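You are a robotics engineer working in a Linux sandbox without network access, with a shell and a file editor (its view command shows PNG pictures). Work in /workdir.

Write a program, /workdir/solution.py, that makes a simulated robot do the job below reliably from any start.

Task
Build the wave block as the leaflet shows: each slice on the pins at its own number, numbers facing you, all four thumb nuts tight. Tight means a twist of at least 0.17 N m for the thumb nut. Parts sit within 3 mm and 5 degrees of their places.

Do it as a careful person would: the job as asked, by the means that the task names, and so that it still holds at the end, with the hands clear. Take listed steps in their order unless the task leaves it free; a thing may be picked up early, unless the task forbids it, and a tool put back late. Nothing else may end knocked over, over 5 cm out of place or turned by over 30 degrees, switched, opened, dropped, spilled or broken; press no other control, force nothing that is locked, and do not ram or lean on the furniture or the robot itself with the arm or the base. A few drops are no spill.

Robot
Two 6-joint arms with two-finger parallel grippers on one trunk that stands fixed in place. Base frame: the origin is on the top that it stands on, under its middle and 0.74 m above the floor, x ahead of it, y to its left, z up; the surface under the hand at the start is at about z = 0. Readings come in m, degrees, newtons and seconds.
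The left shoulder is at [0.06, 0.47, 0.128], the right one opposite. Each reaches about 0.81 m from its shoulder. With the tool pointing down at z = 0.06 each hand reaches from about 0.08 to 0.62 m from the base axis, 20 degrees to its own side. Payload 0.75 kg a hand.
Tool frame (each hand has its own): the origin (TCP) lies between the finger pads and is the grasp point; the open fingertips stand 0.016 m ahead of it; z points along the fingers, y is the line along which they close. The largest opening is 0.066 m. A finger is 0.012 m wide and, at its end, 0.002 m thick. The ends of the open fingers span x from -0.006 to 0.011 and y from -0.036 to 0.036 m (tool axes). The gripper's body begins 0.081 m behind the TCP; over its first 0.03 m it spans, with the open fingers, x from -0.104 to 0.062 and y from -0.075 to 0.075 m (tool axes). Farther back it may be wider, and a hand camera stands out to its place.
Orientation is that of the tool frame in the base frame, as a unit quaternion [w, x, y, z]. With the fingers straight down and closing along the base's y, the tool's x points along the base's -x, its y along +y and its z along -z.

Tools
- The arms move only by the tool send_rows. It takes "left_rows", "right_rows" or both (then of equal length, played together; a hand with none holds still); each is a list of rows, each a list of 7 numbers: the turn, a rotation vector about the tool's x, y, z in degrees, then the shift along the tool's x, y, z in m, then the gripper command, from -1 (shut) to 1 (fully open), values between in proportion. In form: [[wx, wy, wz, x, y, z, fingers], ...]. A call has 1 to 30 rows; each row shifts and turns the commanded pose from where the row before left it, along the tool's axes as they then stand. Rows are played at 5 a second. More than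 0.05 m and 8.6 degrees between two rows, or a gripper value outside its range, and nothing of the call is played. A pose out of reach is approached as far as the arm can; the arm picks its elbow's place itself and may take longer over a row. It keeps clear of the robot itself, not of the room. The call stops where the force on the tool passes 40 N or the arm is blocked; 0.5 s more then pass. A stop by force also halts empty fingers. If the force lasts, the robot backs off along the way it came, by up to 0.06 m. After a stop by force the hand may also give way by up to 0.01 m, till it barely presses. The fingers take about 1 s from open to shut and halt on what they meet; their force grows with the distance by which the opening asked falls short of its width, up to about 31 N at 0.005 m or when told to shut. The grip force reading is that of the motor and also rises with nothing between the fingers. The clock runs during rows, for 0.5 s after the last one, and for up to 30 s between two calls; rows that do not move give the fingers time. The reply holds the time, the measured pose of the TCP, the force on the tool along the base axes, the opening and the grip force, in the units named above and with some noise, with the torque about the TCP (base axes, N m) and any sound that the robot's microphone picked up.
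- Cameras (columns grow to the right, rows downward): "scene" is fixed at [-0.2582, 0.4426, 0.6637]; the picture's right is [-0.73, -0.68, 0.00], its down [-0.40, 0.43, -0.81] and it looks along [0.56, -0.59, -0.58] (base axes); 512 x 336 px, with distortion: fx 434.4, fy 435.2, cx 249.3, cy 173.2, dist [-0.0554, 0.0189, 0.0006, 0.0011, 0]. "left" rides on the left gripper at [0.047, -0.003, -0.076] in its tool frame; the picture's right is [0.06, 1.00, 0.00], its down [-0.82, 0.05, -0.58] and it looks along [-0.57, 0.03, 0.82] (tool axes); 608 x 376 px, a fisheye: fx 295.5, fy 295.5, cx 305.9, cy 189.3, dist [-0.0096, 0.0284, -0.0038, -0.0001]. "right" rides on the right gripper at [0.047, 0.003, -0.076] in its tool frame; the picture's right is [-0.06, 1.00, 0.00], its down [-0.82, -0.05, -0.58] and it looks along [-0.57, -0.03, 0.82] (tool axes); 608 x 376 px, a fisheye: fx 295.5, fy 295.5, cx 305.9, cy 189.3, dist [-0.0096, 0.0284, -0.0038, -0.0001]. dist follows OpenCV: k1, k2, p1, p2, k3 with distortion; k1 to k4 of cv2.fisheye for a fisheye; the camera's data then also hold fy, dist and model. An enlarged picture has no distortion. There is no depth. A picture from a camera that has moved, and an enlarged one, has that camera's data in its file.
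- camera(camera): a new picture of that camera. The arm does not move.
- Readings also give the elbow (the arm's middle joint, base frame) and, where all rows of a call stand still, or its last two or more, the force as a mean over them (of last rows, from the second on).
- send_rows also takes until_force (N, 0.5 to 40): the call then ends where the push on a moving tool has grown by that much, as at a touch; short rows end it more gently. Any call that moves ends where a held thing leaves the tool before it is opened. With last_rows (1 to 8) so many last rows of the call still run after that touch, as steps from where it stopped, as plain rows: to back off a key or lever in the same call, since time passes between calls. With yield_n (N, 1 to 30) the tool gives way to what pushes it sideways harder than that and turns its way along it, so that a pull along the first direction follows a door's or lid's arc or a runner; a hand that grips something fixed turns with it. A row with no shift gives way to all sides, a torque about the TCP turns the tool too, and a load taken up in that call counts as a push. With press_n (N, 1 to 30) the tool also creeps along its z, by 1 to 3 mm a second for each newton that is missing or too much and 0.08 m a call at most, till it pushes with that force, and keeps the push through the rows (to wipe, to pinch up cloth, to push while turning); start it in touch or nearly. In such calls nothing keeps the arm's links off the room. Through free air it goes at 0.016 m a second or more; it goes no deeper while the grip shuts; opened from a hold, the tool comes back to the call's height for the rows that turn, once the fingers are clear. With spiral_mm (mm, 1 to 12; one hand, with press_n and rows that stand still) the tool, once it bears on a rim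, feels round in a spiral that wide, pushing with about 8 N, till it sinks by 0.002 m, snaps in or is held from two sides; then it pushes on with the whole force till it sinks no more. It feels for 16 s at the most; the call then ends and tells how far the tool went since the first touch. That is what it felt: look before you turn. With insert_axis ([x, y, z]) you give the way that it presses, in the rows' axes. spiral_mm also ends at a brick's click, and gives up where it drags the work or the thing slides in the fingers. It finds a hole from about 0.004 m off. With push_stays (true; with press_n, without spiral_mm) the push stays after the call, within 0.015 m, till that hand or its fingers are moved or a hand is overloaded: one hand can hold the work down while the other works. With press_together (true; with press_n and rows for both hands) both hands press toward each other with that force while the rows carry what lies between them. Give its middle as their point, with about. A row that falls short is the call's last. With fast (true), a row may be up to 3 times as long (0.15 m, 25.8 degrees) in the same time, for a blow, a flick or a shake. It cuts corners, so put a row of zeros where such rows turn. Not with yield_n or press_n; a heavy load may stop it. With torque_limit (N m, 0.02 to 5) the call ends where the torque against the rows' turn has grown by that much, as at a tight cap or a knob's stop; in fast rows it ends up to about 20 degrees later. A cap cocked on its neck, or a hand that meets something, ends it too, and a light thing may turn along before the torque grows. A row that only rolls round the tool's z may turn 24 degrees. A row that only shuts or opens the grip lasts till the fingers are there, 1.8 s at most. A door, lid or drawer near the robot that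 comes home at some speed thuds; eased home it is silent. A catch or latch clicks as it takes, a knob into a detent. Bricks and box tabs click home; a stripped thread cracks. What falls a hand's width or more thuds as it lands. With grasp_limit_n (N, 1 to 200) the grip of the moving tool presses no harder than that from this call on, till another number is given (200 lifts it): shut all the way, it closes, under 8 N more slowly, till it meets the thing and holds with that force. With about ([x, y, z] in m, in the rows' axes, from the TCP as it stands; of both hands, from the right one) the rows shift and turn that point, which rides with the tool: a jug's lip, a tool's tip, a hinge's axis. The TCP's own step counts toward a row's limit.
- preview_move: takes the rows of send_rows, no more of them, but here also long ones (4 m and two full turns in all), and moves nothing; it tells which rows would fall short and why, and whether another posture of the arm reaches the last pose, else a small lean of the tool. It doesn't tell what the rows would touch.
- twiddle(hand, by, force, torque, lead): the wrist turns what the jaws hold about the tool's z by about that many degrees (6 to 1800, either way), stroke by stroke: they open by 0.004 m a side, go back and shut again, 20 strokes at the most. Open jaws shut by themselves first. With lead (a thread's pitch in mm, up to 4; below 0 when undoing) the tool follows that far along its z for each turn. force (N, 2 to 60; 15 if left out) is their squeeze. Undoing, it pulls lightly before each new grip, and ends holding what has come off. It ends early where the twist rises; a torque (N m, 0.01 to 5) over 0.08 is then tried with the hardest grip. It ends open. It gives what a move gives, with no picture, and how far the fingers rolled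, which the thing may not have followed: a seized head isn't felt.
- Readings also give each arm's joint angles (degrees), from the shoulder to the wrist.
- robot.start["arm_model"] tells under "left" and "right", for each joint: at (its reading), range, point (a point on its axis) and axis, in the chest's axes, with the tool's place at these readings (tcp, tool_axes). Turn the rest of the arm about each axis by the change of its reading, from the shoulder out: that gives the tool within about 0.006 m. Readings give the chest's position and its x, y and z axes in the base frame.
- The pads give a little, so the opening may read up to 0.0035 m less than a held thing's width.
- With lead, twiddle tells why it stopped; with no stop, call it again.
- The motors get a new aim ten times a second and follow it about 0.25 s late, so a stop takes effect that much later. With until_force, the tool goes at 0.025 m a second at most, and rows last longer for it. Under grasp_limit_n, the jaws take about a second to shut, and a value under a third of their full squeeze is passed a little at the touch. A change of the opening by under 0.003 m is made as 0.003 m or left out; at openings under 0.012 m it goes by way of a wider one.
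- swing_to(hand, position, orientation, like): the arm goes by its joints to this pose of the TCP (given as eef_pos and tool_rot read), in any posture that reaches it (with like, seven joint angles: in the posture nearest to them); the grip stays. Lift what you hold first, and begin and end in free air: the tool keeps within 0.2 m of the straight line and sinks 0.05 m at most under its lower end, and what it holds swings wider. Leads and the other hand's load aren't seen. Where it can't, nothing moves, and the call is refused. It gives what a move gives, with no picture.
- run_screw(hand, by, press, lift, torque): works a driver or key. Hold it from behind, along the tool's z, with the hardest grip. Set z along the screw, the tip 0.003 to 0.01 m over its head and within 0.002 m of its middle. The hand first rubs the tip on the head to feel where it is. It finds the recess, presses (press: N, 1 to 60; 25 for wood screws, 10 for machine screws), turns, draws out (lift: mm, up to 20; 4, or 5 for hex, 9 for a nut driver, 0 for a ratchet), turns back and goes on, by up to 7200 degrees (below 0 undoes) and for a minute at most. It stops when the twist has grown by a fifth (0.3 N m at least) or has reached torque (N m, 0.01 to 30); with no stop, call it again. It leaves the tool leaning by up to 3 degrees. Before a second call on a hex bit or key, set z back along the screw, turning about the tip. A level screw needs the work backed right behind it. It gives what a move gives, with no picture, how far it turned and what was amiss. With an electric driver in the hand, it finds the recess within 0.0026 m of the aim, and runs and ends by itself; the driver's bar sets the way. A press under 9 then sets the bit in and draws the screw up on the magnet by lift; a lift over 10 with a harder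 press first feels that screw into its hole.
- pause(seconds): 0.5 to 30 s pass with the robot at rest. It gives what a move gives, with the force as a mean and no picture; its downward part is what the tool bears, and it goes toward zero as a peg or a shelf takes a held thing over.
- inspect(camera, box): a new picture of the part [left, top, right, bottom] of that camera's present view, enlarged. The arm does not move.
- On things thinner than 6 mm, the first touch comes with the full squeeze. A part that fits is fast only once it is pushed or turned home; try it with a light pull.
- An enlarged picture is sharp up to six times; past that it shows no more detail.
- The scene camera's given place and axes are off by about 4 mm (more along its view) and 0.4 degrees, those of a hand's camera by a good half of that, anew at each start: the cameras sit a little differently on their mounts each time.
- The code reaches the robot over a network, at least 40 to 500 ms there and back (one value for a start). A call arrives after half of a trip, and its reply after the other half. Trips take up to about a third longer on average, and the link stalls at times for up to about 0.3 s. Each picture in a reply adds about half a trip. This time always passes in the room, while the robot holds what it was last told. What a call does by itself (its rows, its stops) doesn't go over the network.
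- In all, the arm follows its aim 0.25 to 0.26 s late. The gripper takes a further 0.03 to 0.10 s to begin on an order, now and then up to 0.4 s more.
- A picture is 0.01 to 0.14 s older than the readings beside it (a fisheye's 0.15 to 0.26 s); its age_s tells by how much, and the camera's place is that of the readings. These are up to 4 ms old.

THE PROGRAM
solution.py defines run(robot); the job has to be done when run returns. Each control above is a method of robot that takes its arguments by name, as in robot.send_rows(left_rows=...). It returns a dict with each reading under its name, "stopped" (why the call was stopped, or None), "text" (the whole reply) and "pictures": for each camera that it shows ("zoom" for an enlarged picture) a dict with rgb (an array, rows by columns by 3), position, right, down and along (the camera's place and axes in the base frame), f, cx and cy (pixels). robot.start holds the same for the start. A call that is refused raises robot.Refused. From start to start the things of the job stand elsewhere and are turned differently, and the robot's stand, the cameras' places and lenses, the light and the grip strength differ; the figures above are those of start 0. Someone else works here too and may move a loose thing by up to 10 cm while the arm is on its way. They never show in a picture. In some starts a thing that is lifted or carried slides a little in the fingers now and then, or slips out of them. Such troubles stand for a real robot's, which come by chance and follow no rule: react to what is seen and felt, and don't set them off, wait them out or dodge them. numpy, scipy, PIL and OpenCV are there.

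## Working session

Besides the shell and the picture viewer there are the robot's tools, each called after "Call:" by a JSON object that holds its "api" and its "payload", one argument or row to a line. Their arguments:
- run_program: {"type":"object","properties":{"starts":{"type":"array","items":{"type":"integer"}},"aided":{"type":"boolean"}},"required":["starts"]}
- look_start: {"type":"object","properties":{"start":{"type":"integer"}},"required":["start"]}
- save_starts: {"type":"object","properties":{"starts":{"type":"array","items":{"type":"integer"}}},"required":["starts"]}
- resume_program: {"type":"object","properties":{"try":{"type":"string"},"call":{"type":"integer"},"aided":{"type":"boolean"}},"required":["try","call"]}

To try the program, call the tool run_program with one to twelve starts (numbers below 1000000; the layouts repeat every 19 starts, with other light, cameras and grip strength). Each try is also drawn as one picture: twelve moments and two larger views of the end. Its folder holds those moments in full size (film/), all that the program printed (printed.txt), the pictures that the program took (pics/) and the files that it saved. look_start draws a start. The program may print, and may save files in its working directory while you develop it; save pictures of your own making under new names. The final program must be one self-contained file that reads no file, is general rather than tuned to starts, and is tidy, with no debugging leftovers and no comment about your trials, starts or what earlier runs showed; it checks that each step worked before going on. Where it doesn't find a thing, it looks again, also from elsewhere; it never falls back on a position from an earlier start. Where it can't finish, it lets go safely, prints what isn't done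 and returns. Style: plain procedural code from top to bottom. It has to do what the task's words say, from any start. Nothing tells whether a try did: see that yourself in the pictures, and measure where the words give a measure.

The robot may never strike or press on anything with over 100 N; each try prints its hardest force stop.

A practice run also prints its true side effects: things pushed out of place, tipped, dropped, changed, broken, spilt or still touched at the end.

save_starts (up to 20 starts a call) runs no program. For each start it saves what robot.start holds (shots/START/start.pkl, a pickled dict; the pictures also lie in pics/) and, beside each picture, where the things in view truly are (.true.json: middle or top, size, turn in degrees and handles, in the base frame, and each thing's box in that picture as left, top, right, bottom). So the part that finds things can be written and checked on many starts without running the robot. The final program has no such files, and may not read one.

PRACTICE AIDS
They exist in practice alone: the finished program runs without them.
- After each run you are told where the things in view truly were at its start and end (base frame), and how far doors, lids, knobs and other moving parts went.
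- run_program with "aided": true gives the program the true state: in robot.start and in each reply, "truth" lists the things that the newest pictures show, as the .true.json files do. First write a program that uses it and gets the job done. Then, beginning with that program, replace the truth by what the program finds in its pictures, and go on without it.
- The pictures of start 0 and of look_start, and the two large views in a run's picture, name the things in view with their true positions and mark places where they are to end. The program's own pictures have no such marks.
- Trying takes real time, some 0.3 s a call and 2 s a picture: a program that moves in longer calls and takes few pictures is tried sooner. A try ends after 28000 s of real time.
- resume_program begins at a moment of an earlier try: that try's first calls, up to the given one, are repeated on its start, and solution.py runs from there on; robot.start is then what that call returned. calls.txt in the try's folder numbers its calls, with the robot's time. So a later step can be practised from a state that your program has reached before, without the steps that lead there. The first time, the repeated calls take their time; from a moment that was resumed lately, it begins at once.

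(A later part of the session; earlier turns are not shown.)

```bash
cd /workdir && cat src/45_room.py src/50_camera.py
```

```text
# ---------------------------------------------------------------- keeping clear of things

def skin_of(solids, spacing):
    """Points about spacing apart on the solids' surfaces, their corners and edges included."""
    corners, edges, faces = [solid["corners"] for solid in solids], [], []
    for body in corners:
        for a, b, c in body[ConvexHull(body).simplices]:
            count = int(2 * np.linalg.norm([b - a, c - a, c - b], axis=1).max() / spacing) + 1
            u, v = np.array([(u, v) for u in range(count + 1) for v in range(count + 1 - u)]).T
            points = a + (u[:, None] * (b - a) + v[:, None] * (c - a)) / count
            edges.append(points[(u == 0) | (v == 0) | (u + v == count)])
            faces.append(points)
    points = np.vstack(corners + edges + faces)
    return np.vstack(corners + [points[np.unique(np.round(points / spacing), axis=0, return_index=True)[1]]])


def hand_skin(job, gap):
    fingers = job["finger skin"] + [0, gap / 2, 0]
    return np.vstack([fingers, fingers * [1, -1, 1], job["palm skin"]])


def load_skin(job, arm):
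    """The hand with what it holds, in the tool's frame."""
    skin = hand_skin(job, arm["gap"] if arm["held"] else max(arm["gap"], (arm["grip"] + 1) * FULL_GAP / 2))
    return np.vstack([skin, carry(arm["hold"], arm["held"]["shape"]["skin"])]) if arm["held"] else skin


def room_bodies(arms):
    """The wall behind the table with the trunk, and the room that the robot keeps round its arms' bases."""
    posts = [((0, 0), TRUNK_PROFILE)]
    posts += [(arm["shoulder"][:2], profile) for arm in arms.values() for profile in BASE_PROFILES]
    solids = [solid_of(np.vstack([circle(x, y, z, radius, 16) for radius, z in profile])) for (x, y), profile in posts]
    return [([box(WORK_AREA[1], 1.5, -1, 1, 0, 1), solids[0]], np.eye(4)), (solids[1:], np.eye(4))]


def arm_bodies(arm):
    """An arm's hand and forearm."""
    links = arm_points(arm, arm["joints"] + arm["offsets"])[:2]
    forearm = solid_of(np.vstack([point + box(*[-0.03, 0.03] * 3)["corners"] for point in links]))
    return [([box(*limits) for limits in HAND_BOXES] + finger_solids(arm["gap"]), arm["pose"]), ([forearm], np.eye(4))]


def resting(job):
    """All things that aren't in a hand."""
    held = [arm["held"] for arm in job["arms"].values()]
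    return [part for part in job["parts"] + job["fixtures"] if not any(part is one for one in held)]


def loose_parts(job, kind=None):
    return [part for part in resting(job) if part["kind"] in ([kind] if kind else KIT) and part["place"] is None]


def placed_parts(job, kind):
    return [part for part in job["parts"] if part["kind"] == kind and part["place"] is not None]


def bodies_of(parts, but=None):
    return [(part["shape"]["solids"], part["pose"]) for part in parts if part is not but]


def distances(points, bodies, enough=0.02):
    """How far each point is at least from the bodies, up to enough; below 0 inside them."""
    layout, points = points.shape[:-1], points.reshape(-1, 3)
    room = np.full(len(points), enough)
    low, high = points.min(0) - enough, points.max(0) + enough
    for solids, pose in bodies:
        for solid in solids:
            corners = carry(pose, solid["corners"])
            first, last = corners.min(0), corners.max(0)
            if np.any(first > high) or np.any(last < low):
                continue
            near = np.nonzero(points[:, 2] < last[2] + enough)[0]
            for axis in (0, 1):
                along = points[near, axis]
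                near = near[(along > first[axis] - enough) & (along < last[axis] + enough)]
            beyond = carry(inverse(pose), points[near]) @ solid["planes"][:, :3].T + solid["planes"][:, 3]
            room[near] = np.minimum(room[near], beyond.max(1))
    return room.reshape(layout)


def carried(poses, skin):
    poses = np.array(poses)
    return skin @ poses[:, :3, :3].transpose(0, 2, 1) + poses[:, None, :3, 3]


def clearances(job, poses, skin, bodies):
    """The room that is left around the skin at each pose, and the height of its lowest point."""
    points = carried(poses, skin)
    clutter = sample(job["clutter"], (points[..., 1::-1] - (WORK_AREA[2], WORK_AREA[0])) / CLUTTER_CELL, True)
    room = np.minimum(distances(points, bodies + job["room"]), np.where(clutter > 0, points[..., 2] - clutter, 1.0))
    return room.min(1), points[..., 2].min(1)


def way_up(arm, pose, height, back=0.0):
    """Joint angles that draw the tool back and take it up to a height, inward where the reach ends; or None."""
    inward = unit((arm["shoulder"] - pose[:3, 3]) * [1, 1, 0])
    path = [arm["joints"] if np.array_equal(pose, arm["pose"]) else joints_for(arm, pose, -5.0)]
    for _ in range(round(back / 0.01)):
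        pose = pose @ frame((0, 0, -0.01))
        path.append(joints_for(arm, pose, -2.0))
    while path[-1] is not None and pose[2, 3] < height - 1e-6:
        pose = raised(pose, min(0.008 + 0.006 * len(path), 0.03, height - pose[2, 3]))
        for _ in range(10):
            joints = joints_for(arm, pose, -2.0)
            if joints is not None:
                break
            pose = frame(0.005 * inward) @ pose
        path.append(joints)
    return None if any(joints is None for joints in path) else path


def path_room(job, arm, path, skin, bodies):
    """Clearance and lowest height at the joint angles of a path and half way between them."""
    steps = path + [(first + second) / 2 for first, second in zip(path, path[1:])]
    return clearances(job, [tool_at(arm, joints) for joints in steps], skin, bodies)


def home_of(arm):
    return frame(arm["shoulder"] * [1, 1, 0] + HOME, DOWN)


def is_clear_leg(job, arm, leg, skin, bodies):
    """Whether a way out of a tight place keeps off things, or at least gets hardly nearer to them than it starts."""
    room = path_room(job, arm, leg, skin, bodies)[0]
    return room.min() > min(room[0], 0.004) - 0.0025


def way_out(job, arm, pose, height, backs, need, skin, bodies):
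    """A clear way from a pose up to a height at which the hand has the room that it needs, or None."""
    for back in backs:
        leg = way_up(arm, pose, height, back)
        if (leg and clearances(job, [tool_at(arm, leg[-1])], skin, bodies)[0][0] >= need
                and is_clear_leg(job, arm, leg, skin, bodies)):
            return leg
    return None


def obstacles_for(job, arm):
    return bodies_of(resting(job)) + arm_bodies(job["arms"][HANDS[arm["hand"] == HANDS[0]]])


def sunk_route(job, arm, up, across, down, skin, bodies):
    """A route lowered as far as the things under it allow, so that a small part doesn't fall far if it slips."""
    tops = [carry(part["pose"], part["shape"]["skin"])[:, 2].max() for part in loose_parts(job)]
    floor, depths = max(tops + [NUT_HEIGHT]) + TRAVEL_ROOM, np.arange(0, 0.16, 0.01)
    poses, heights = [tool_at(arm, joints) for joints in across], []
    for pose in poses:
        room, low = clearances(job, [raised(pose, -depth) for depth in depths], skin, bodies)
        heights.append(pose[2, 3] - depths[np.cumprod((room[1:] > TRAVEL_ROOM + 0.003) & (low[1:] > floor)).sum()])
    steps = np.arange(len(poses))
    heights = np.max(heights - 0.025 * np.maximum(np.abs(steps - steps[:, None]) - 1, 0), axis=1)
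    sunk = [joints_for(arm, raised(pose, min(height - pose[2, 3], 0)), -2.0) for pose, height in zip(poses, heights)]
    if any(joints is None for joints in sunk) or path_room(job, arm, sunk, skin, bodies)[0].min() < TRAVEL_ROOM - 0.003:
        return up, across, down
    legs = []
    for leg, top in ((up, sunk[0]), (down, sunk[-1])):
        lower = [joints for joints in leg[1:] if tool_at(arm, joints)[2, 3] < tool_at(arm, top)[2, 3] - 0.004]
        legs.append(leg[:1] + lower + [top])
    if all(is_clear_leg(job, arm, leg, skin, bodies) for leg in legs):
        return legs[0], sunk, legs[1]
    return up, across, down


def find_route(job, arm, goal):
    """A clear way to the goal in three legs of joint angles: up, across and down; or None."""
    skin, bodies = load_skin(job, arm), obstacles_for(job, arm)
    ends, home = [arm["pose"], goal], joints_for(arm, home_of(arm))
    safe = TRAVEL_HEIGHT if np.linalg.norm((goal - arm["pose"])[:2, 3]) > 0.06 else TRAVEL_ROOM
    choices = [(safe, [0.0], [], TRAVEL_ROOM)]
    for need in (TRAVEL_ROOM, TRAVEL_ROOM / 2):
        choices += [(safe, BACKS, [], need), (safe, BACKS, [home], need), (TRAVEL_ROOM, BACKS, [], need)]
    for floor, backs, detour, need in choices:
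        lowest = [max(end[2, 3], end[2, 3] + floor + 0.001 - carry(end, skin)[:, 2].min()) for end in ends]
        for height in np.arange(min(lowest), 0.37, 0.02):
            up, down = (way_out(job, arm, end, height, backs, need, skin, bodies) for end in ends)
            if up is None or down is None:
                continue
            across = [up[-1]]
            for joints in detour + [down[-1]]:
                across += joint_line(arm, across[-1], joints)
            room, low = path_room(job, arm, across, skin, bodies)
            if room.min() >= need and low.min() >= floor:
                if arm["held"] and arm["held"]["kind"] in ("nut", "spacer"):
                    up, across, down = sunk_route(job, arm, up, across, down, skin, bodies)
                return up[1:], across[1:], down[-2::-1]
    return None


def back_off(job, arm):
    """Take a hand that has no way straight up to the roomiest place nearby; returns whether it has moved."""
    skin, bodies = load_skin(job, arm), obstacles_for(job, arm)
    if way_out(job, arm, arm["pose"], max(arm["pose"][2, 3], 0.2), BACKS, TRAVEL_ROOM / 2, skin, bodies):
        return False
    ends = [frame((x, y, z)) @ arm["pose"] for z in (0.07, 0.02) for x in (0, -0.06, 0.06) for y in (0, -0.06, 0.06)]
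    for index in np.argsort(-clearances(job, ends, skin, bodies)[0], kind="stable"):
        path = straight_line(arm, ends[index], 6)
        if path and is_clear_leg(job, arm, [arm["joints"]] + path, skin, bodies):
            note('backing off', arm['hand'], (ends[index] - arm['pose'])[:3, 3])
            return not play(job, {arm["hand"]: path}, still=1)
    return False


def travel(job, hand, goal, careful=False):
    """Take the hand to a pose over whatever is in the way; returns why it didn't get there, or None."""
    arm = job["arms"][hand]
    route = find_route(job, arm, goal)
    if route is None and back_off(job, arm):
        route = find_route(job, arm, goal)
    if route is None:
        note('no route', hand, arm['pose'][:3,3], goal[:3,3])
        return "no clear way"
    up, across, down = route
    path = up + up[-1:] + across
    if careful and down:
        stop = play(job, {hand: path}, still=1)
        if stop or not settle(job, {hand: tool_at(arm, path[-1])}, 0.002, 1.0) and is_astray(arm, path[-1]):
            return stop or "fell short"
        path = down
    elif down:
        path += across[-1:] + down
    stop = play(job, {hand: path}, still=1)
    if not stop and is_astray(arm, path[-1]) and apart(arm["pose"], goal)[0] < 0.03:
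        stop = glide(job, {hand: goal}, still=1)
    return stop or ("fell short" if is_astray(arm, path[-1]) else None)


def is_astray(arm, joints):
    shift, angle = apart(arm["pose"], tool_at(arm, joints))
    return shift > 0.02 or angle > 6


def rise(job, hand, by):
    """Lift the hand straight up; returns why it stopped, or None."""
    arm = job["arms"][hand]
    path = way_up(arm, arm["pose"], arm["pose"][2, 3] + by)
    return play(job, {hand: path[1:]}, still=2) if path else "out of reach"


def make_way_for(job, hand):
    """Send the other hand home, out of this one's way."""
    for arm in job["arms"].values():
        if arm["hand"] != hand and apart(arm["pose"], home_of(arm))[0] > 0.05:
            travel(job, arm["hand"], home_of(arm))

# ---------------------------------------------------------------- the hands' cameras

def paint(view, solids, pose, mask, value, grow):
    for solid in solids:
        corners = solid["corners"]
        chords = corners[:, None, None] + (corners[:, None] - corners[:, None, None]) * np.linspace(0, 0.5, 3)[:, None]
        points = carry(inverse(view["pose"]) @ pose, chords.reshape(-1, 3))
        points = points[unit(points)[:, 2] > 0.2]
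        if len(points) < 3:
            continue
        hull = cv2.convexHull(np.round(lens_pixels(view["lens"], points)).astype(np.int32))
        cv2.fillConvexPoly(mask, hull, value)
        if grow:
            cv2.polylines(mask, [hull], True, value, 2 * grow + 1)


def picture_pose(picture):
    axes = np.array([picture["right"], picture["down"], picture["along"]]).T
    return frame(picture["position"], Rotation.from_matrix(axes).as_matrix())


def place_view(arm, view):
    """Set the view's pose in the room from the readings at which it was taken."""
    view["tool"] = tool_at(arm, view["joints"])
    view["pose"] = view["tool"] @ arm["mount"] @ view["in_tool"]


def hand_view(arm, picture):
    view = make_view(picture, picture_pose(picture))
    in_tool = frame(arm["camera"][:3, 3], arm["read"][:3, :3].T @ view["pose"][:3, :3])
    view.update(hand=arm["hand"], gap=arm["gap"], joints=arm["joints"], in_tool=in_tool)
    place_view(arm, view)
    return view


def mask_fingers(view):
    paint(view, finger_solids(view["gap"]), view["tool"], view["clear"], 0, round(view["lens"]["f"] / 200))
    return view


def mount_camera(arm, picture):
    """Find how the camera sits on the hand from the fingers in its picture, unless another has shown them better."""
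    view, shape = make_view(picture, arm["camera"]), finger_shape(arm["gap"])
    for steps in np.ndindex(4, 4, 4):
        start = frame(0.004 * np.array(steps) - 0.006)
        fit = fit_pose([view], shape, np.eye(4), spread(1.7, 0.25), reaches=(8, 5, 3, 2, 1.5), start=start)
        if fit["support"] > arm["mount support"]:
            arm["mount"], arm["mount support"] = inverse(fit["pose"]), fit["support"]
    note('mount', arm['hand'], arm['mount support'], step_of(arm['mount'])/spread(1,1))


def look(job, hand):
    arm, picture = job["arms"][hand], job["robot"].camera(camera=hand)["pictures"][hand]
    if arm["mount support"] < 0.85 and arm["gap"] > FULL_GAP - 0.001:
        mount_camera(arm, picture)
    return mask_fingers(hand_view(arm, picture))


def camera_at(arm, tool):
    """A view without a picture, to tell what the camera would see with the tool at this pose."""
    return {"lens": arm["lens"], "pose": tool @ arm["mount"] @ arm["camera"]}


def viewpoint(target, yaw, lean, distance, ahead=13.0):
    """The tool pose from which the target is seen this many degrees ahead of the fingers' direction."""
    axes = pointing(yaw, lean)
    sight = axes @ turn("y", -ahead)[:, 2]
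    return frame(np.asarray(target) - distance * sight - axes @ CAMERA_PLACE, axes)


# ---------------------------------------------------------------- the plate, and the arms' errors

def level_grid(x0, x1, y0, y1, z, cell):
    xs, ys = np.meshgrid(np.arange(x0, x1, cell), np.arange(y0, y1, cell), indexing="ij")
    return np.stack([xs, ys, np.full_like(xs, z)], -1)


def plate_guesses(view):
    """Poses at which two rows of dark dots in the view match the plate's pins."""
    cell = 0.002
    grid = level_grid(0.0, 0.6, -0.6, 0.4, PLATE_HEIGHT + PIN_HEIGHT / 2, cell)
    grey = view["image"].mean(2)
    around = cv2.morphologyEx(grey, cv2.MORPH_CLOSE, cv2.getStructuringElement(cv2.MORPH_ELLIPSE, (15, 15)))
    dark = np.clip(1 - grey / (around + 10) - 0.3, 0, None) * view["clear"]
    dark = cv2.GaussianBlur(sample(dark.astype(np.float32), pixels_of(view, grid)), (0, 0), 1.2)
    pins = np.array([(pin_x(n), y, 0) for n in range(1, 13) for y in (-ROW_HALF_SPACING, ROW_HALF_SPACING)])
    guesses = []
    for yaw in np.arange(-120, -59, 2.0):
        for scale in (0.95, 1.0, 1.05):
            pattern = np.zeros((141, 141), np.float32)
            for shift, value in ((0, 1.0), (-0.5, -0.5), (0.5, -0.5)):
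                cells = carry(upright(0, 0, 0, yaw), pins + [shift * PIN_PITCH, 0, 0])[:, :2] * scale / cell + 70
                np.add.at(pattern, tuple(np.round(cells).astype(int).T), value)
            score = cv2.filter2D(dark, -1, pattern, borderType=cv2.BORDER_CONSTANT)
            best = np.unravel_index(np.argmax(score), score.shape)
            guesses.append((score[best], upright(*grid[best][:2], 0, yaw)))
    best = max(guesses, key=lambda guess: guess[0])[1]
    return [best @ frame((shift * PIN_PITCH, 0, 0)) for shift in (0, -1, 1, -2, 2)]


def sight_plate(job, view):
    """Fit the plate in a view and keep the fit for the calibration; returns whether it was seen."""
    arm, shape = job["arms"][view["hand"]], job["shapes"]["plate"]
    fits = []
    if len(arm["sightings"]) >= 2:
        fits.append(fit_pose([view], shape, job["plate"], spread(6, 1.5), reaches=(7, 5, 3, 2, 1.5)))
    if len(arm["sightings"]) < 4 and not (fits and fits[0]["support"] > 0.6):
        fits += [fit_pose([view], shape, guess, spread(10, 4), reaches=(6, 5, 4, 3, 2, 1.5))
                 for guess in plate_guesses(view)]
    fit = max(fits, key=lambda fit: fit["support"])
    if fit["support"] < 0.55 or fit["count"] < 150:
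        return False
    doubt = np.linalg.inv(0.2 * fit["weight"] + np.eye(6)) + np.diag(spread(0.4, 0.1) ** 2)
    arm["sightings"].append({"joints": view["joints"], "plate": inverse(view["tool"] @ arm["mount"]) @ fit["pose"],
                             "scale": np.linalg.inv(np.linalg.cholesky(doubt))})
    if job["plate"] is None:
        job["plate"] = upright(*fit["pose"][:2, 3], 0, yaw_of(fit["pose"]))
    calibrate(job)
    return True


def calibrate(job):
    """Find the joints' offsets and the plate's place that agree best with all sightings."""
    arms = list(job["arms"].values())
    doubts = np.concatenate([[0.8, 1.5, 1.5, 3.0, 3.0, 3.0], spread(1.0, 0.25)])

    def misfits(values):
        job["plate"] = upright(values[-3] / 1000, values[-2] / 1000, 0, values[-1])
        errors = [values[:-3]]
        for arm, own in zip(arms, values[:-3].reshape(-1, 12) * doubts):
            arm["offsets"], arm["tweak"] = own[:6], pose_of(own[6:])
            for seen in arm["sightings"]:
                plate = tool_at(arm, seen["joints"]) @ arm["mount"] @ seen["plate"]
                errors.append(seen["scale"] @ step_of(inverse(plate) @ job["plate"]))
        return np.concatenate(errors)

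    start = [np.concatenate([arm["offsets"], step_of(arm["tweak"])]) / doubts for arm in arms]
    start = np.concatenate(start + [job["plate"][:2, 3] * 1000, [yaw_of(job["plate"])]])
    misfits(least_squares(misfits, start, loss="soft_l1", f_scale=2.0, ftol=1e-4, max_nfev=12).x)
    for arm in arms:
        arm["pose"] = tool_at(arm, arm["joints"])
```

```bash
cd /workdir && cat src/60_find.py
```

```text
# ---------------------------------------------------------------- finding the parts

def tones_of(colours):
    """Red against blue, green against both, and brightness, all as logarithms."""
    red, green, blue = np.moveaxis(np.log(colours + 4), -1, 0)
    return np.stack([red - blue, green - (red + blue) / 2, green], -1)


def learn_table_tone(job, hand):
    """The commonest colour that this hand's camera has seen around the plate is the table's."""
    grid = level_grid(0.08, 0.5, -0.5, 0.3, 0, 0.004)
    grid = grid[~np.all(np.abs(carry(inverse(job["plate"]), grid)[..., :2]) < (0.2, 0.08), axis=-1)]
    tones = []
    for view in job["views"]:
        if view["hand"] == hand:
            pixels = pixels_of(view, grid)
            tones.append(tones_of(sample(view["image"], pixels)[sample(view["clear"], pixels, True) > 0]))
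    tones = np.vstack(tones)
    tone = np.median(tones, axis=0)
    for width in (0.15, 0.08, 0.05):
        tone = np.median(tones[np.abs(tones[:, 0] - tone[0]) < width], axis=0)
    job["arms"][hand]["table tone"] = tone.astype(np.float32)


def colour_maps(job, view):
    """For each pixel, how surely it shows the bare table, something red and something of brass."""
    if "colours" not in view:
        warmth, green, light = np.moveaxis(tones_of(view["image"]) - job["arms"][view["hand"]]["table tone"], -1, 0)
        smooth = cv2.GaussianBlur(warmth, (0, 0), 1.0)
        table = np.clip(np.minimum((0.06 - smooth) / 0.03, (smooth + 0.12) / 0.05), 0, 1)
        table *= np.clip((light + 0.65) / 0.2, 0, 1) * (np.abs(green) < 0.1)
        table = cv2.morphologyEx(table, cv2.MORPH_OPEN, np.ones((3, 3), np.uint8))
        warm = np.clip((warmth - 0.6) / 0.3, 0, 1)
        maps = np.dstack([table, warm * (green < -0.1), warm * (green > 0.05), np.ones_like(table)])
        view["colours"] = np.round(maps * view["clear"][..., None] * 255).astype(np.uint8)
    return view["colours"]


def gather(job, views, grid):
    """For each point: how surely it is free, how red and how brassy it looks, and how often it was seen."""
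    free, sums = np.zeros(grid.shape[:-1], np.float32), np.zeros(grid.shape[:-1] + (4,), np.float32)
    for view in views:
        seen = sample(colour_maps(job, view), pixels_of(view, grid)) / np.float32(255)
        free = np.maximum(free, seen[..., 0])
        sums += seen
    shares = sums[..., :3] / np.maximum(sums[..., 3:], 1)
    return 0.7 * free + 0.3 * np.minimum(2 * shares[..., 0], 1), shares[..., 1], shares[..., 2], sums[..., 3]


def block_pattern(half_x, half_y, yaw, rim_weight=0.8):
    """Weights that average a block's footprint and take off the average of a rim around it."""
    reach = int((math.hypot(half_x, half_y) + 0.012) / MAP_CELL)
    cells = (np.indices((2 * reach + 1,) * 2).transpose(1, 2, 0) - reach) * MAP_CELL
    local = np.abs(cells @ turn("z", yaw)[:2, :2])
    beyond = np.maximum(local[..., 0] - half_x, local[..., 1] - half_y)
    inside, rim = np.clip(0.3 - beyond / MAP_CELL, 0, 1), (beyond > 0.002) & (beyond < 0.009)
    return (inside / inside.sum() - rim_weight * rim / rim.sum()).astype(np.float32)


def likely_places(grid, layers, yaws, least, most=30):
    """The best places of a stack of blocks; a layer is (map, weight, half_x, half_y, shift along y)."""
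    scores = []
    for yaw in yaws:
        score = 0
        for occupied, weight, half_x, half_y, shift in layers:
            match = cv2.filter2D(occupied, -1, block_pattern(half_x, half_y, yaw), borderType=cv2.BORDER_REPLICATE)
            cells = np.round(turn("z", yaw)[:2, 1] * -shift / MAP_CELL).astype(int)
            score = score + weight * np.roll(match, cells, (0, 1))
        scores.append(score)
    best, which = np.max(scores, axis=0), np.argmax(scores, axis=0)
    peaks = np.argwhere((best >= cv2.dilate(best, np.ones((7, 7), np.uint8))) & (best > least))
    places = [(best[x, y], upright(*grid[x, y, :2], 0, yaws[which[x, y]])) for x, y in peaks]
    return sorted(places, key=lambda place: -place[0])[:most]


def best_views(views, shape, pose, blockers, count):
    """The views that show most of a thing at this pose, and largest."""
    points = carry(pose, shape["points"][::4])
    rated = []
    for view in views:
        eye = view["pose"][:3, 3]
        seen = sample(view["clear"], pixels_of(view, points), True) > 0
        if seen.mean() > 0.3:
            share = np.mean(seen & ~hidden(points, eye, blockers))
            sight = eye - pose[:3, 3]
            rated.append((share ** 2 * view["lens"]["f"] * sight[2] / (sight @ sight), share, view))
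    return [view for _, share, view in sorted(rated, key=lambda rate: -rate[0])[:count] if share > 0.3]


def slid_to_ends(job, views, part, pose, blockers):
    """A bar's long edges fit anywhere along it, so its pose is slid to where the views show the red to end."""
    if part["kind"] != "bar":
        return pose
    ys, shifts = np.arange(-0.32, 0.32, 0.002), np.arange(-0.15, 0.151, 0.002)
    line, wrong, reds = carry(pose, ys[:, None] * [0, 1, 0] + [0, 0, FOOT_HEIGHT / 2]), 200 * np.abs(shifts), 0
    for view in views:
        eye, pixels = view["pose"][:3, 3], pixels_of(view, line)
        sights = np.abs((line - eye) @ pose[:3, :3])
        seen = (sample(view["clear"], pixels, True) > 0) & ~hidden(line, eye, blockers)
        red = sample(colour_maps(job, view)[..., 1], pixels) > 127
        covered = np.abs(ys - shifts[:, None]) < BAR_HALF_LENGTH + BAR_HALF_WIDTH * sights[:, 1] / sights[:, ::2].max(1)
        wrong = wrong + (covered != red) @ (seen * (0.5 + 0.5 * red) / np.sum(sights ** 2, axis=1))
        reds += np.sum(seen & red)
    return pose @ frame((0, shifts[wrong.argmin()] * (reds > 15), 0))


def fit_in_views(job, views, part, guess, blockers, sigma):
    """One pose for all good views, then each view's own; returns the pose, its support and the own fits."""
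    shape = part["shape"]
    views = best_views(views, shape, guess, blockers, 4)
    if not views:
        return guess, 0.0, []
    guess = slid_to_ends(job, views, part, guess, blockers)
    pose = fit_pose(views, shape, guess, sigma, blockers, (6, 4, 3, 2))["pose"]
    fits = [(view, fit_pose([view], shape, pose, spread(1.2, 0.5), blockers, (2.5, 1.5))) for view in views]
    supports = sorted(fit["support"] * min(1.0, fit["count"] / 25) for _, fit in fits)
    return pose, float(np.mean(supports[-2:])), [(view, fit["pose"]) for view, fit in fits]


def number_pattern(number):
    """The print on a slice's top, in cells of 1 mm over x and y, without the outermost millimetre."""
    canvas = np.zeros((176, 72), np.float32)
    text = str(number)
    size = 1.0 if len(text) == 1 else 0.76
    for index, figure in enumerate(text):
        middle = (9 + 7.4 * (index - (len(text) - 1) / 2), 9)
        strokes = [np.int32(np.round((np.array(stroke) * size + middle) * 4 - 0.5)) for stroke in FIGURES[figure]]
        cv2.polylines(canvas, strokes, False, 1.0, round(8 * size))
    pattern = cv2.GaussianBlur(cv2.resize(canvas, (18, 44), interpolation=cv2.INTER_AREA), (0, 0), 0.6).T[1:-1, 1:-1]
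    return pattern if number % 3 == 2 else -pattern


def number_scores(job, view, pose, blockers):
    """How well the top of a slice at this pose matches each number, as it stands and turned round."""
    scores = np.zeros((12, 2))
    grid = level_grid(-0.0075, 0.008, -0.0205, 0.021, 0, 0.001)
    for number in range(1, 13):
        grid[..., 2] = np.interp(grid[..., 0] / SLICE_HALF_THICKNESS, (-1, 1), WAVE[number - 1:number + 1])
        pattern = number_pattern(number)
        for flip in (0, 1):
            points = carry(pose @ upright(0, 0, 0, 180 * flip), grid)
            pixels = pixels_of(view, points)
            seen = sample(view["clear"], pixels, True) > 0
            if seen[:, :18].mean() < 0.7 or hidden(points[8, 4:14:3], view["pose"][:3, 3], blockers).any():
                continue
            tones = tones_of(sample(view["image"], pixels)[seen]) - job["arms"][view["hand"]]["table tone"]
            match = np.corrcoef(tones[:, 2] + 1e-6 * pattern[seen], pattern[seen])[0, 1]
            scores[number - 1, flip] = match - 2 * max(abs(np.median(tones[:, 0]) - SLICE_WARMTH[number % 3]) - 0.06, 0)
    return scores


def new_part(job, kind, pose, number=None, lie=0):
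    """A thing at a pose; lie tells in which of its kind's ways it lies, 0 for upright."""
    return {"kind": kind, "number": number, "shape": job["shapes"][number or kind], "pose": pose, "lie": lie,
            "rest": pose, "place": None, "doubtful": False, "misread": False}


def laid_part(job, kind, lie, spot):
    """A part as it would lie on a spot of the table."""
    return new_part(job, kind, spot @ rest_of(job["shapes"][kind], LIES[kind][lie][0]), lie=lie)


def next_lie(part):
    return LIES[part["kind"]][part["lie"]][1]


def at_rest(part):
    return lying_like(part["pose"], part["rest"])


def forget(job, part):
    job["parts"] = [other for other in job["parts"] if other is not part]


def overlap(first, second, depth):
    """Whether two parts would run into each other by more than this depth."""
    for one, other in ((first, second), (second, first)):
        corners = np.vstack([solid["corners"] for solid in one["shape"]["solids"]])
        inner = corners.mean(0) + np.linspace(0, 0.9, 10)[:, None, None] * (corners - corners.mean(0))
        points = carry(inverse(other["pose"]) @ one["pose"], inner.reshape(-1, 3))
        for solid in other["shape"]["solids"]:
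            if np.any((points @ solid["planes"][:, :3].T + solid["planes"][:, 3]).max(1) < -depth):
                return True
    return False


def candidates_in(job, views, area, fallen):
    """What may lie in an area (x0, x1, y0, y1), the likeliest first: kind, spot and ways to lie there (lie, yaw)."""
    grid = level_grid(*area, 0, MAP_CELL).astype(np.float32)
    free, red, brass, seen = gather(job, views, grid + np.float32([0, 0, 0.009]))
    low, high = (1 - free) * (seen > 0.5), 1 - gather(job, views, grid + np.float32([0, 0, 0.04]))[0]
    yaws = np.arange(0, 180, 7.5)
    standing = [(low, 0.5, SLICE_HALF_THICKNESS, SLICE_HALF_FOOT, 0),
                (high, 0.5, SLICE_HALF_THICKNESS, SLICE_HALF_BODY, 0)]
    flat = [(low, 0.5, SLICE_HALF_FOOT, FOOT_HEIGHT / 2, -0.021), (low, 0.7, SLICE_HALF_BODY, 0.02, 0.007)]
    spacer = [(low * (1 - red), 1.0, SPACER_HALF_WIDTH, SPACER_HALF_LENGTH, 0),
              (high, -0.4, SLICE_HALF_THICKNESS, SLICE_HALF_BODY, 0)]
    stacks = [("slice", standing, yaws, [(0, 0)]),
              ("spacer", spacer, yaws, [(0, 0), (2, 90)]),
              ("bar", [(red, 1.0, BAR_HALF_WIDTH, BAR_HALF_LENGTH, 0)], np.arange(0, 180, 2.0), [(0, 0)]),
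              ("nut", [(brass, 1.0, 0.85 * NUT_RADIUS, 0.85 * NUT_RADIUS, 0)], [0.0],
               [(0, 0), (2, 0)] + [(lie, yaw) for lie in (1, 3) for yaw in range(0, 360, 20)])]
    stacks += [("slice", flat, np.arange(0, 360, 7.5), [(1, 0)])] if fallen else []
    found = [(score, kind, spot, ways if fallen else ways[:1]) for kind, layers, turns, ways in stacks
             for score, spot in likely_places(grid, layers, turns, 0.3, 2 * KIT[kind] + 8)]
    return [candidate[1:] for candidate in sorted(found, key=lambda candidate: -candidate[0])]


def examine(job, views, part, others):
    """The part as fitted near its pose, with its number and the support that the views give it."""
    blockers, sigma = bodies_of(others), level_spread(part["pose"], 5, 5)
    part["pose"], support, fits = fit_in_views(job, views, part, part["pose"], blockers, sigma)
    if part["kind"] == "slice" and not part["lie"] and support > 0.4:
        scores = np.sort([number_scores(job, view, pose, blockers) for view, pose in fits], axis=0)
        scores = 0.8 * scores[-1] + 0.2 * scores[-2:].mean(0)
        index, flip = np.unravel_index(np.argmax(scores), scores.shape)
        part.update(number=int(index) + 1, shape=job["shapes"][index + 1])
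        part["pose"] = part["pose"] @ upright(0, 0, 0, 180 * flip)
        support = min(support, scores.max())
    return dict(part, support=0.0 if part["lie"] and len(fits) < 2 else support)


def lacking(parts, kind):
    return KIT[kind] - sum(part["kind"] == kind for part in parts)


def search(job, views, area, known, fallen):
    """The parts that these views show in an area, besides the known ones; with fallen, also such as aren't upright."""
    found, candidates = [], candidates_in(job, views, area, fallen)
    jogs = [(x, y, yaw) for x in (0, 0.005, -0.005) for y in (0, 0.007, -0.007) for yaw in (0, 10, -10)]
    jogs = [upright(x, y, 0, yaw) for x, y, yaw in sorted(jogs, key=np.count_nonzero)]
    for tries, least, most in ((jogs[:1], 0.72, np.inf), (jogs[:7], 0.6, np.inf), (jogs[7:], 0.6, 3)):
        for kind, spot, ways in candidates:
            others = known + found + job["fixtures"]
            if kind == "nut" and distances(spot[:3, 3], bodies_of(job["fixtures"][:1])) < 0.002:
                spot = raised(spot, PLATE_HEIGHT)
            guesses = [laid_part(job, kind, lie, spot @ jog @ upright(0, 0, 0, yaw))
                       for jog in (tries if lacking(others, kind) else ()) for lie, yaw in ways]
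            if not guesses or not most or any(overlap(guesses[0], other, 0.005) for other in others):
                continue
            most -= 1
            part = max((examine(job, views, guess, others) for guess in guesses), key=lambda part: part["support"])
            taken = part["number"] and any(other["number"] == part["number"] for other in others)
            if part["support"] > least and not taken and not any(overlap(part, other, 0.002) for other in others):
                found.append(part)
    return found


def find_leaflet(job, views):
    """The leaflet behind the plate as a fixture, or None."""
    grid = level_grid(0.3, 0.8, -0.6, 0.3, 0.002, MAP_CELL).astype(np.float32)
    occupied = cv2.morphologyEx(1 - gather(job, views, grid)[0], cv2.MORPH_CLOSE, np.ones((3, 3), np.uint8))
    layers = [(occupied, 0.5, LEAFLET_HALF_WIDTH, depth, depth) for depth in (0.02, 0.05)]
    shape, best = job["shapes"]["leaflet"], (0.35, None)
    for _, guess in likely_places(grid, layers, np.arange(-120, -59, 2.0), 0.3, 1):
        fit = fit_pose(views, shape, guess, spread((8, 8, 0.5), (1, 0.2, 2)), (), (8, 6, 4, 3))
        note('  leaflet', guess[:2,3], fit['pose'][:2,3], yaw_of(fit['pose']), fit['support'])
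        if fit["support"] > best[0]:
            best = fit["support"], new_part(job, "leaflet", upright(*fit["pose"][:2, 3], 0, yaw_of(fit["pose"])))
    return best[1]


def masked(job, views, bodies):
    """The views with these bodies struck out of them."""
    views = [dict(view, colours=colour_maps(job, view).copy(), clear=view["clear"].copy()) for view in views]
    for view in views:
        for solids, pose in bodies:
            paint(view, solids[:4], pose, view["clear"], 0, 3)
        view["colours"][view["clear"] == 0] = 0
    return views


def map_clutter(job, views):
    """Heights of whatever else stands on the table, as far as the views tell them."""
    grid = level_grid(*WORK_AREA, 0, CLUTTER_CELL).astype(np.float32)
    views = masked(job, views, bodies_of(resting(job)) + job["room"][1:])
    free, _, _, seen = gather(job, views, grid + np.float32([0, 0, 0.012]))
    standing = cv2.morphologyEx(np.uint8((free < 0.3) & (seen > 0.5)), cv2.MORPH_OPEN, np.ones((3, 3), np.uint8)) > 0
    job["standing"] = standing * np.float32(0.025)
    for height in np.arange(0.025, 0.16, 0.015):
        standing &= gather(job, views, grid + np.float32([0, 0, height]))[0] < 0.5
        job["standing"][standing] = height + 0.015
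    # What no view sees past, at any height, all the way to the map's side, is the floor beside the table.
    _, patches = cv2.connectedComponents(np.uint8(job["standing"] > 0))
    for patch in set(patches[:, [0, -1]].ravel()) - {0}:
        if standing[patches == patch].mean() > 0.8:
            job["standing"][(patches == patch) & (grid[..., 0] < 0.62)] = 0
    clear_clutter(job, [])


def clear_clutter(job, views):
    """Strike from the clutter what is a known thing after all, and where these views show the bare table."""
    grid = level_grid(*WORK_AREA, 0.008, CLUTTER_CELL).astype(np.float32)
    cells = np.nonzero(job["standing"])
    if len(cells[0]):
        known = distances(grid[cells], bodies_of(resting(job)) + job["room"], 0.03) < 0.022
        job["standing"][cells] *= ~known & (gather(job, views, grid[cells])[0] < 0.5)
    job["standing"] *= cv2.morphologyEx(np.uint8(job["standing"] > 0), cv2.MORPH_OPEN, np.ones((3, 3), np.uint8))
    job["clutter"] = cv2.dilate(job["standing"], cv2.getStructuringElement(cv2.MORPH_ELLIPSE, (5, 5)))
```

```bash
cd /workdir && cat src/70_plan.py
```

```text
# ---------------------------------------------------------------- choosing grasps

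def new_grasp(point, yaw, lean, width, cost, seats):
    """The pads meet the part at this point of its frame; seats tells if it can be put in place like that."""
    pose = frame(point, pointing(yaw, lean)) @ frame(-PAD)
    return {"pose": pose, "width": width, "lean": lean, "side": 0, "cost": cost, "seats": seats}


def with_side_leans(grasps):
    """These grasps on a low part, and dearer ones for which the hand comes leaning sideways, as beside the leaflet."""
    return [dict(grasp, side=side, cost=grasp["cost"] + abs(side) / 3) for side in (0, -12, 12) for grasp in grasps]


def approach_of(grasp):
    """A grasp with the pose at which the hand comes to it; the part rolls into line with the pads as they shut."""
    lift = abs(math.sin(math.radians(grasp["side"]))) * (grasp["width"] / 2 + TIGHT_SLACK)
    return dict(grasp, pose=grasp["pose"] @ frame(PAD - [0, 0, lift], turn("x", grasp["side"])) @ frame(-PAD))


def low_grip(lean):
    """The height at which the pads take a low part, so that the fingertips just stay off what it lies on."""
    return 0.002 + 0.006 * (math.cos(math.radians(lean)) + abs(math.sin(math.radians(lean))))


def tipping_grasps(part):
    """Grasps on a fallen part; those that lean far enough the right way can tip it into its next lie."""
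    up, _, point, width = LIES[part["kind"]][part["lie"]]
    next_up = LIES[part["kind"]][next_lie(part)][0]
    hinge, angle = unit(np.cross(up, next_up)), math.degrees(math.acos(np.dot(up, next_up)))
    sides = [(yaw, point, width) for yaw in range(0, 360, 30 if up[2] == -1 else 180)]
    if part["kind"] == "nut" and not up[2]:
        sides += [(yaw, (0.002, 0, NUT_HEIGHT / 2), NUT_HEIGHT) for yaw in (90, 270)]
    axes, grasps = np.array([np.cross(hinge, up), hinge, up]).T, []
    for yaw, point, width in sides:
        for lean in (0, -12, 12, -25, 25, -37, 37, -45, 45, -53, 53):
            tips = yaw % 180 == 0 and abs(angle - (-lean if yaw else lean)) < 60
            grasp = new_grasp((0, 0, 0), yaw, lean, width, abs(lean) / 100, tips)
            grasps.append(dict(grasp, pose=frame(point, axes) @ grasp["pose"]))
    return grasps


def grasps_of(part):
    grasps, leans = [], (0, -12, 12, -25, 25, -40, 40, -52, 52)
    if part["lie"]:
        grasps = tipping_grasps(part)
    elif part["kind"] == "slice":
        low = WAVE[part["number"] - 1:part["number"] + 1].min() if part["number"] else WAVE.min()
        for lean in leans:
            for height in (0.032, 0.044):
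                cost, seats = abs(lean + 12) / 25 + (height - 0.032) * 30, -25 <= lean <= 0
                grasps += [new_grasp((0, 0, height), yaw, lean, 2 * SLICE_HALF_BODY, cost, seats and yaw == 180)
                           for yaw in (0, 180)]
            grasps += [new_grasp((0, 0, low - 0.016), yaw, lean, 2 * SLICE_HALF_THICKNESS, 1 + abs(lean) / 25, False)
                       for yaw in (90, 270)]
    elif part["kind"] == "spacer":
        grasps = [new_grasp((0, side * y, low_grip(lean)), 180 - side * 90, lean, 2 * SPACER_HALF_WIDTH,
                            abs(lean) / 25 + abs(y - 0.01) * 30, True)
                  for side in (-1, 1) for lean in (*leans, -32, 32) for y in (0, -0.03, 0.024, 0.033)]
    elif part["kind"] == "bar":
        grasps = [new_grasp((0, y, low_grip(lean)), yaw, lean, 2 * BAR_HALF_WIDTH, abs(lean) / 25 + abs(y) * 60, False)
                  for yaw in (90, 270) for lean in leans for y in (0, -0.02, 0.02)]
    else:
        for yaw in range(0, 360, 15):
            grasps.append(new_grasp(pointing(yaw) @ PAD * [1, 1, 0] + [0, 0, 0.009], yaw, 0, 2 * NUT_RADIUS, 0.0, True))
            grasps += [new_grasp((0, 0, low_grip(lean)), yaw, lean, 2 * NUT_RADIUS, abs(lean) / 25, False)
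                       for lean in leans[1:]]
    return with_side_leans(grasps) if part["kind"] in ("spacer", "bar") else grasps


def opening_for(grasp, slack):
    return min(grasp["width"] + 2 * slack, FULL_GAP)


def strain_of(arm, tool):
    """What it costs to work at this pose: near the joints' limits, stretched out, or where it has failed before."""
    joints, above = joints_for(arm, tool, 3.0), joints_for(arm, raised(tool, 0.045))
    if joints is None or above is None or above[2] < 22 or tool[2, 2] > -0.5:
        return np.inf
    spare = np.minimum(joints - JOINT_LOW, JOINT_HIGH - joints).min()
    failures = sum(np.abs(joints - failed).max() < 6 for failed in arm["failures"])
    bent_wrist = abs(joints[5]) / 300 + abs(joints[3]) / 90
    return max(0.0, 1 - spare / 20) + max(0.0, 52 - joints[2]) / 4 + bent_wrist + 3 * failures


def rate_grasps(job, arm, part, pose, grasps, slack, bodies, least=0.0025):
    """The cost of each grasp on the part at this pose, with the fingers open by slack; inf where it won't do."""
    tools, own = [pose @ grasp["pose"] for grasp in grasps], [(part["shape"]["solids"], pose)]
    costs = np.array([grasp["cost"] + strain_of(arm, tool) for grasp, tool in zip(grasps, tools)])
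    for gap in {opening_for(grasp, slack) for grasp in grasps}:
        chosen = [index for index in np.nonzero(costs < np.inf)[0] if opening_for(grasps[index], slack) == gap]
        if chosen:
            poses, skin = [tools[index] for index in chosen], hand_skin(job, gap)
            room, low = clearances(job, poses, skin, bodies)
            fits = (room > least) & (low > 0.0015) & (distances(carried(poses, skin), own).min(1) > 0.6 * slack)
            fits &= distances(carried(poses, job["palm skin"]), job["room"][:1], 0.03).min(1) > TRAVEL_ROOM + 0.008
            costs[chosen] += np.where(fits, 5 * np.clip(1 - room / 0.012, 0, 1) ** 2, np.inf)
    return costs


def rate_picks(job, part, grasps, slack, bodies):
    """For each hand, the cost of each grasp on the part where it lies."""
    approaches = [approach_of(grasp) for grasp in grasps]
    return {hand: rate_grasps(job, job["arms"][hand], part, part["pose"], approaches, slack, bodies) for hand in HANDS}


def free_spots(job, part, lie, bodies):
    """Poses on the bare table for setting the part down to lie like this, with a cost for each place."""
    grid = level_grid(0.12, 0.5, -0.46, 0.3, 0, 0.02).reshape(-1, 3)
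    turns = {"slice": range(0, 360, 30), "spacer": range(0, 180, 15), "bar": [0, -20, 20], "nut": [0]}
    yaws = range(0, 360, 30) if part["lie"] else turns[part["kind"]]
    rest = rest_of(part["shape"], LIES[part["kind"]][lie][0])
    reach = np.max([np.linalg.norm((grid - arm["shoulder"])[:, :2], axis=1) for arm in job["arms"].values()], axis=0)
    outline = carry(rest, part["shape"]["skin"])
    outline = outline[outline[:, 2] < 0.008]
    grid_room = distances(grid + [0, 0, 0.005], bodies + job["room"], 0.06)
    spots = []
    for yaw in yaws:
        poses = [upright(x, y, 0, yaw) for x, y, _ in grid[grid_room > 0.02]]
        room = clearances(job, poses, outline + [0, 0, 0.002], bodies)[0]
        costs = np.maximum(reach - 0.5, 0)[grid_room > 0.02] * 12 + (0.06 - grid_room[grid_room > 0.02]) * 40
        spots += [(cost, pose @ rest) for cost, pose, free in zip(costs, poses, room) if free > 0.012]
    return sorted(spots, key=lambda spot: spot[0])


def poses_between(start, end, pace):
    shift, angle = apart(start, end)
    count = int(max(shift / pace, angle / 3.0)) + 1
    return [blend(start, end, (index + 1) / count) for index in range(count)]


def over_seat(job, part, goal):
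    """The pose from which a part is lowered onto its goal: over its pins or studs, and a little off the slices."""
    aside = {"slice": (0.007, 0, 0), "bar": (0, math.copysign(0.006, carry(inverse(job["plate"]), goal[:3, 3])[1]), 0)}
    return frame(job["plate"][:3, :3] @ aside.get(part["kind"], (0, 0, 0))) @ raised(goal, ENTRY[part["kind"]] + 0.013)


def bar_way(job, part, start, end, bodies):
    """A bar's poses up, across and down to the end, high enough to clear everything; or None."""
    stations = [levelled(start)] + poses_between(levelled(start), levelled(end), 0.02)
    heights, needs = np.arange(0.035, 0.2, 0.015), []
    for index, station in enumerate(stations):
        room = clearances(job, [raised(station, height) for height in heights], part["shape"]["skin"], bodies)[0]
        if room[-1] < TRAVEL_ROOM:
            return None
        gone = min(index, len(stations) - 1 - index) * 0.02
        needs.append(max([min(0.035 + gone, TRAVEL_HEIGHT), *(heights[room < TRAVEL_ROOM] + 0.015)]))
    needs = np.array([start[2, 3]] + needs + [end[2, 3]])
    needs = np.max([needs[:-2], needs[1:-1], needs[2:]], axis=0)
    needs = np.minimum(np.maximum.accumulate(needs), np.maximum.accumulate(needs[::-1])[::-1])
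    corners = [start] + [raised(station, need) for station, need in zip(stations, needs)]
    way = [pose for first, second in zip(corners, corners[1:]) for pose in poses_between(first, second, 0.021)]
    return way + way[-1:] + poses_between(way[-1], end, 0.012)


def left_end_first(pose):
    return pose if pose[1, 1] > 0 else pose @ upright(0, 0, 0, 180)


def rate_pair(job, part, pose, goal, slack, bodies):
    """The cost of taking a bar from this pose to its goal by both ends, and each hand's grasp for it."""
    pose, total, chosen, way = left_end_first(pose), 0.0, {}, None
    for hand, side in zip(HANDS, (1, -1)):
        arm = job["arms"][hand]
        grasps = [new_grasp((0, side * (STUD_X + 0.002), low_grip(lean)), 180 + side * 90, lean, 2 * BAR_HALF_WIDTH,
                            abs(lean + 5) / 25, True) for lean in (12, 0, -12, -25, -40)]
        costs = rate_grasps(job, arm, part, pose, grasps, slack, bodies)
        if costs.min() < np.inf:
            costs += rate_grasps(job, arm, part, goal, grasps, SEAT_SLACK, bodies)
            way = way or bar_way(job, part, pose, over_seat(job, part, goal), bodies)
        for index in np.nonzero(costs < np.inf)[0]:
            tools = [step @ grasps[index]["pose"] for step in way or ()]
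            path = [joints_for(arm, tool, 2.0) for tool in tools]
            if (not way or any(joints is None or joints[2] < 27 for joints in path)
                    or clearances(job, tools, hand_skin(job, 2 * BAR_HALF_WIDTH), bodies)[0].min() < 0.003):
                costs[index] = np.inf
        total, chosen[hand] = total + costs.min(), grasps[costs.argmin()]
        if total == np.inf:
            break
    return total, chosen


def plan_strokes(job, arm, seat, bodies):
    """The longest stroke that the open fingers have room for round a nut's seat: its cost, first pose and angle."""
    bearing = math.degrees(math.atan2(*(seat[:2, 3] - arm["shoulder"][:2])[::-1]))
    tools = [frame(seat[:3, 3] + [0, 0, NUT_TOOL_HEIGHT], pointing(bearing - angle)) for angle in range(-150, 151, 5)]
    room = clearances(job, tools, hand_skin(job, NUT_GAP), bodies)[0]
    sideways = clearances(job, [raised(tool, 0.005) for tool in tools], hand_skin(job, NUT_GAP), bodies)[0]
    for least in (0.003, 0.001):
        for stroke in STROKES:
            count = stroke // 5 + 3
            starts = [first for first in range(len(tools) - count) if room[first:first + count].min() > least]
            if starts:
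                first = max(starts, key=lambda at: sideways[at:at + count].min() - 1e-5 * abs(at + count / 2 - 30))
                return strain_of(arm, tools[first + count // 2]) + 45 / stroke, tools[first], stroke
    return np.inf, None, 0


def rate_seats(job, arm, part, goal, grasps, bodies):
    """The cost of each grasp for putting the part in its place with one hand."""
    costs, seating = np.full(len(grasps), np.inf), [index for index, grasp in enumerate(grasps) if grasp["seats"]]
    if part["kind"] == "nut" and not part["lie"]:
        costs[seating] = plan_strokes(job, arm, goal, bodies)[0]
    elif seating:
        costs[seating] = rate_grasps(job, arm, part, goal, [grasps[index] for index in seating], SEAT_SLACK, bodies)
    return costs


def plan_move(job, part, goals, slack, direct=True):
    """How to get the part to one of its goals: the hands' grasps, and the goal or a spot on the way; or None."""
    part["pose"] = left_end_first(at_rest(part)) if part["kind"] == "bar" else at_rest(part)
    arms, grasps, bodies = job["arms"], grasps_of(part), bodies_of(resting(job), part)
    picks = rate_picks(job, part, grasps, slack, bodies)
    seats, plans, way = {}, [(np.inf, {})], "tip" if part["lie"] else "seat"
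    if part["lie"]:
        goals = [spot for _, spot in free_spots(job, part, next_lie(part), bodies)[:48]]
    for hand, arm in arms.items():
        costs = np.array([rate_seats(job, arm, part, goal, grasps, bodies) for goal in goals])
        seats[hand], total = costs.min(0), picks[hand] + costs
        row, index = np.unravel_index(total.argmin(), total.shape)
        plans.append((total[row, index], {"grasps": {hand: grasps[index]}, "goal": goals[row], "way": way}))
    least = min(costs.min() for costs in seats.values())
    if part["kind"] == "bar":
        least = 2.0
        cost, pair = rate_pair(job, part, part["pose"], goals[0], slack, bodies)
        plans.append((cost, {"grasps": pair, "goal": goals[0], "way": "seat"}))
    plans = plans if direct else plans[:1]
    if min(costs.min() for costs in picks.values()) + min(least, 50.0) + REGRASP_COST < min(plan[0] for plan in plans):
        plans += plans_by_table(job, part, goals[0], grasps, bodies, picks, seats)
    cost, plan = min(plans, key=lambda plan: plan[0])
    note('plan', name_of(part), part['pose'][:2,3], 'cost', float(cost), *([plan['way'], plan['goal'][:2,3], [(h, g['lean'], g['side'], round(g['width']*1000)) for h,g in plan['grasps'].items()]] if plan else []))
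    return dict(plan, part=part, slack=slack) if cost < np.inf else None


def cheapest_grasp(job, part, spot, grasps, bodies, costs):
    """The best of the grasps that have a finite cost for a hand so far, when used at the spot too."""
    best = np.inf, None
    for hand, own in costs.items():
        chosen = [index for index in np.argsort(own)[:14] if own[index] < np.inf]
        if chosen:
            total = own[chosen] + rate_grasps(job, job["arms"][hand], part, spot, [grasps[index] for index in chosen],
                                              PICK_SLACK, bodies, 0.005)
            if total.min() < best[0]:
                best = total.min(), {hand: grasps[chosen[total.argmin()]]}
    return best


def plans_by_table(job, part, goal, grasps, bodies, picks, seats):
    """Ways that set the part down first: where it can be taken for seating, or at least taken anew."""
    plans, complete = [], 0
    for spot_cost, spot in free_spots(job, part, part["lie"], bodies)[:500]:
        if complete >= 25:
            break
        if apart(spot, part["pose"])[0] < 0.015 and apart(spot, part["pose"])[1] < 20:
            continue
        if part["kind"] == "bar":
            second = rate_pair(job, part, spot, goal, PICK_SLACK, bodies)[0]
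        else:
            second = cheapest_grasp(job, part, spot, grasps, bodies, seats)[0]
        if second == np.inf and len(plans) >= 25:
            continue
        first, chosen = cheapest_grasp(job, part, spot, grasps, bodies, picks)
        if first < np.inf:
            complete += second < np.inf
            plans.append((REGRASP_COST + spot_cost + first + min(second, 50.0),
                          {"grasps": chosen, "goal": spot, "way": "table"}))
    return plans


def plan_slide(job, part, slack):
    """A grasp anywhere on a bar that lies too close to things, and a freer pose to slide it to; or None."""
    bodies, pose = bodies_of(resting(job), part), part["pose"]
    grasps = [new_grasp((0, y, low_grip(lean)), yaw, lean, 2 * BAR_HALF_WIDTH, abs(lean) / 25 + abs(y) * 5, False)
              for yaw in (90, 270) for lean in (0, -12, 12, -25, 25) for y in np.linspace(-0.156, 0.156, 13)]
    grasps = with_side_leans(grasps)
    picks = rate_picks(job, part, grasps, slack, bodies)
    outline = part["shape"]["skin"][part["shape"]["skin"][:, 2] > 0.008]
    plans = [(np.inf, None)]
    for across in (-0.03, -0.015, 0.015, 0.03):
        for along in (0.0, -0.04, 0.04):
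            way = poses_between(pose, pose @ frame((across, along, 0)), 0.005)
            room = clearances(job, [pose] + way, outline, bodies)[0]
            if room.min() > min(room[0], 0.004) - 0.001 and room[-1] > room[0] + 0.004:
                cost, chosen = cheapest_grasp(job, part, way[-1], grasps, bodies, picks)
                plans.append((cost + 300 * (0.02 - room[-1]) + 10 * abs(along),
                              {"part": part, "grasps": chosen, "goal": way[-1], "way": "slide", "slack": slack}))
    cost, plan = min(plans, key=lambda plan: plan[0])
    note('slide', cost, plan and [(plan['goal']-pose)[:2,3], [(h, g['lean'], g['side'], float(g['pose'][1,3])) for h,g in plan['grasps'].items()]])
    return plan if cost < np.inf else None


def seat_of(kind, index):
    """Where a part belongs, in the plate's frame; index counts the places of its kind."""
    if kind == "slice":
        return frame((pin_x(index + 1), 0, PLATE_HEIGHT))
    if kind == "spacer":
        return frame(((-STUD_X, STUD_X)[index], 0, PLATE_HEIGHT))
    if kind == "bar":
        return upright(0, (-ROW_HALF_SPACING, ROW_HALF_SPACING)[index], PLATE_HEIGHT + FOOT_HEIGHT, 90)
    x, y = ((-1, -1), (1, 1), (-1, 1), (1, -1))[index]
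    return frame((x * STUD_X, y * ROW_HALF_SPACING, PLATE_HEIGHT + 2 * FOOT_HEIGHT))


def goals_of(job, kind, index):
    """The poses in the room at which a part sits on its place."""
    yaws = [0, 180] if kind == "spacer" else [0]
    return [job["plate"] @ seat_of(kind, index) @ upright(0, 0, 0, yaw) for yaw in yaws]


def parts_for(job, kind, index):
    """The loose parts that fit a place, the handiest first."""
    parts = loose_parts(job, kind)
    if kind == "slice" or not parts:
        return [part for part in parts if part["number"] == index + 1] or [part for part in parts if part["lie"]]
    seats = [goals_of(job, kind, later)[0][:2, 3] for later in range(index, KIT[kind])][:len(parts)]
    squares = [[np.sum((part["pose"][:2, 3] - seat) ** 2) for part in parts] for seat in seats]
    first = linear_sum_assignment(squares)[1][0]
    return parts[first:] + parts[:first]


def plan_next(job, kind, index):
    """The next move toward filling a place; if the part is hemmed in, a neighbour goes first. None if there is none."""
    parts, goals = parts_for(job, kind, index), goals_of(job, kind, index)
    for slack in (PICK_SLACK, TIGHT_SLACK):
        for part in parts:
            plan = plan_move(job, part, goals, slack)
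            if plan:
                return plan
    for part in parts:
        plan = plan_slide(job, part, TIGHT_SLACK) if kind == "bar" else None
        if plan:
            return plan
        outline = carry(part["pose"], part["shape"]["skin"])
        gaps = [(distances(outline, bodies_of([other]), 0.08).min(), other)
                for other in loose_parts(job) if other is not part]
        for gap, other in sorted(gaps, key=lambda near: near[0]):
            later = goals_of(job, other["kind"], (other["number"] or KIT[other["kind"]]) - 1)
            plan = plan_move(job, other, later, TIGHT_SLACK, direct=False) if gap < 0.06 else None
            if plan:
                return plan
    return None
```

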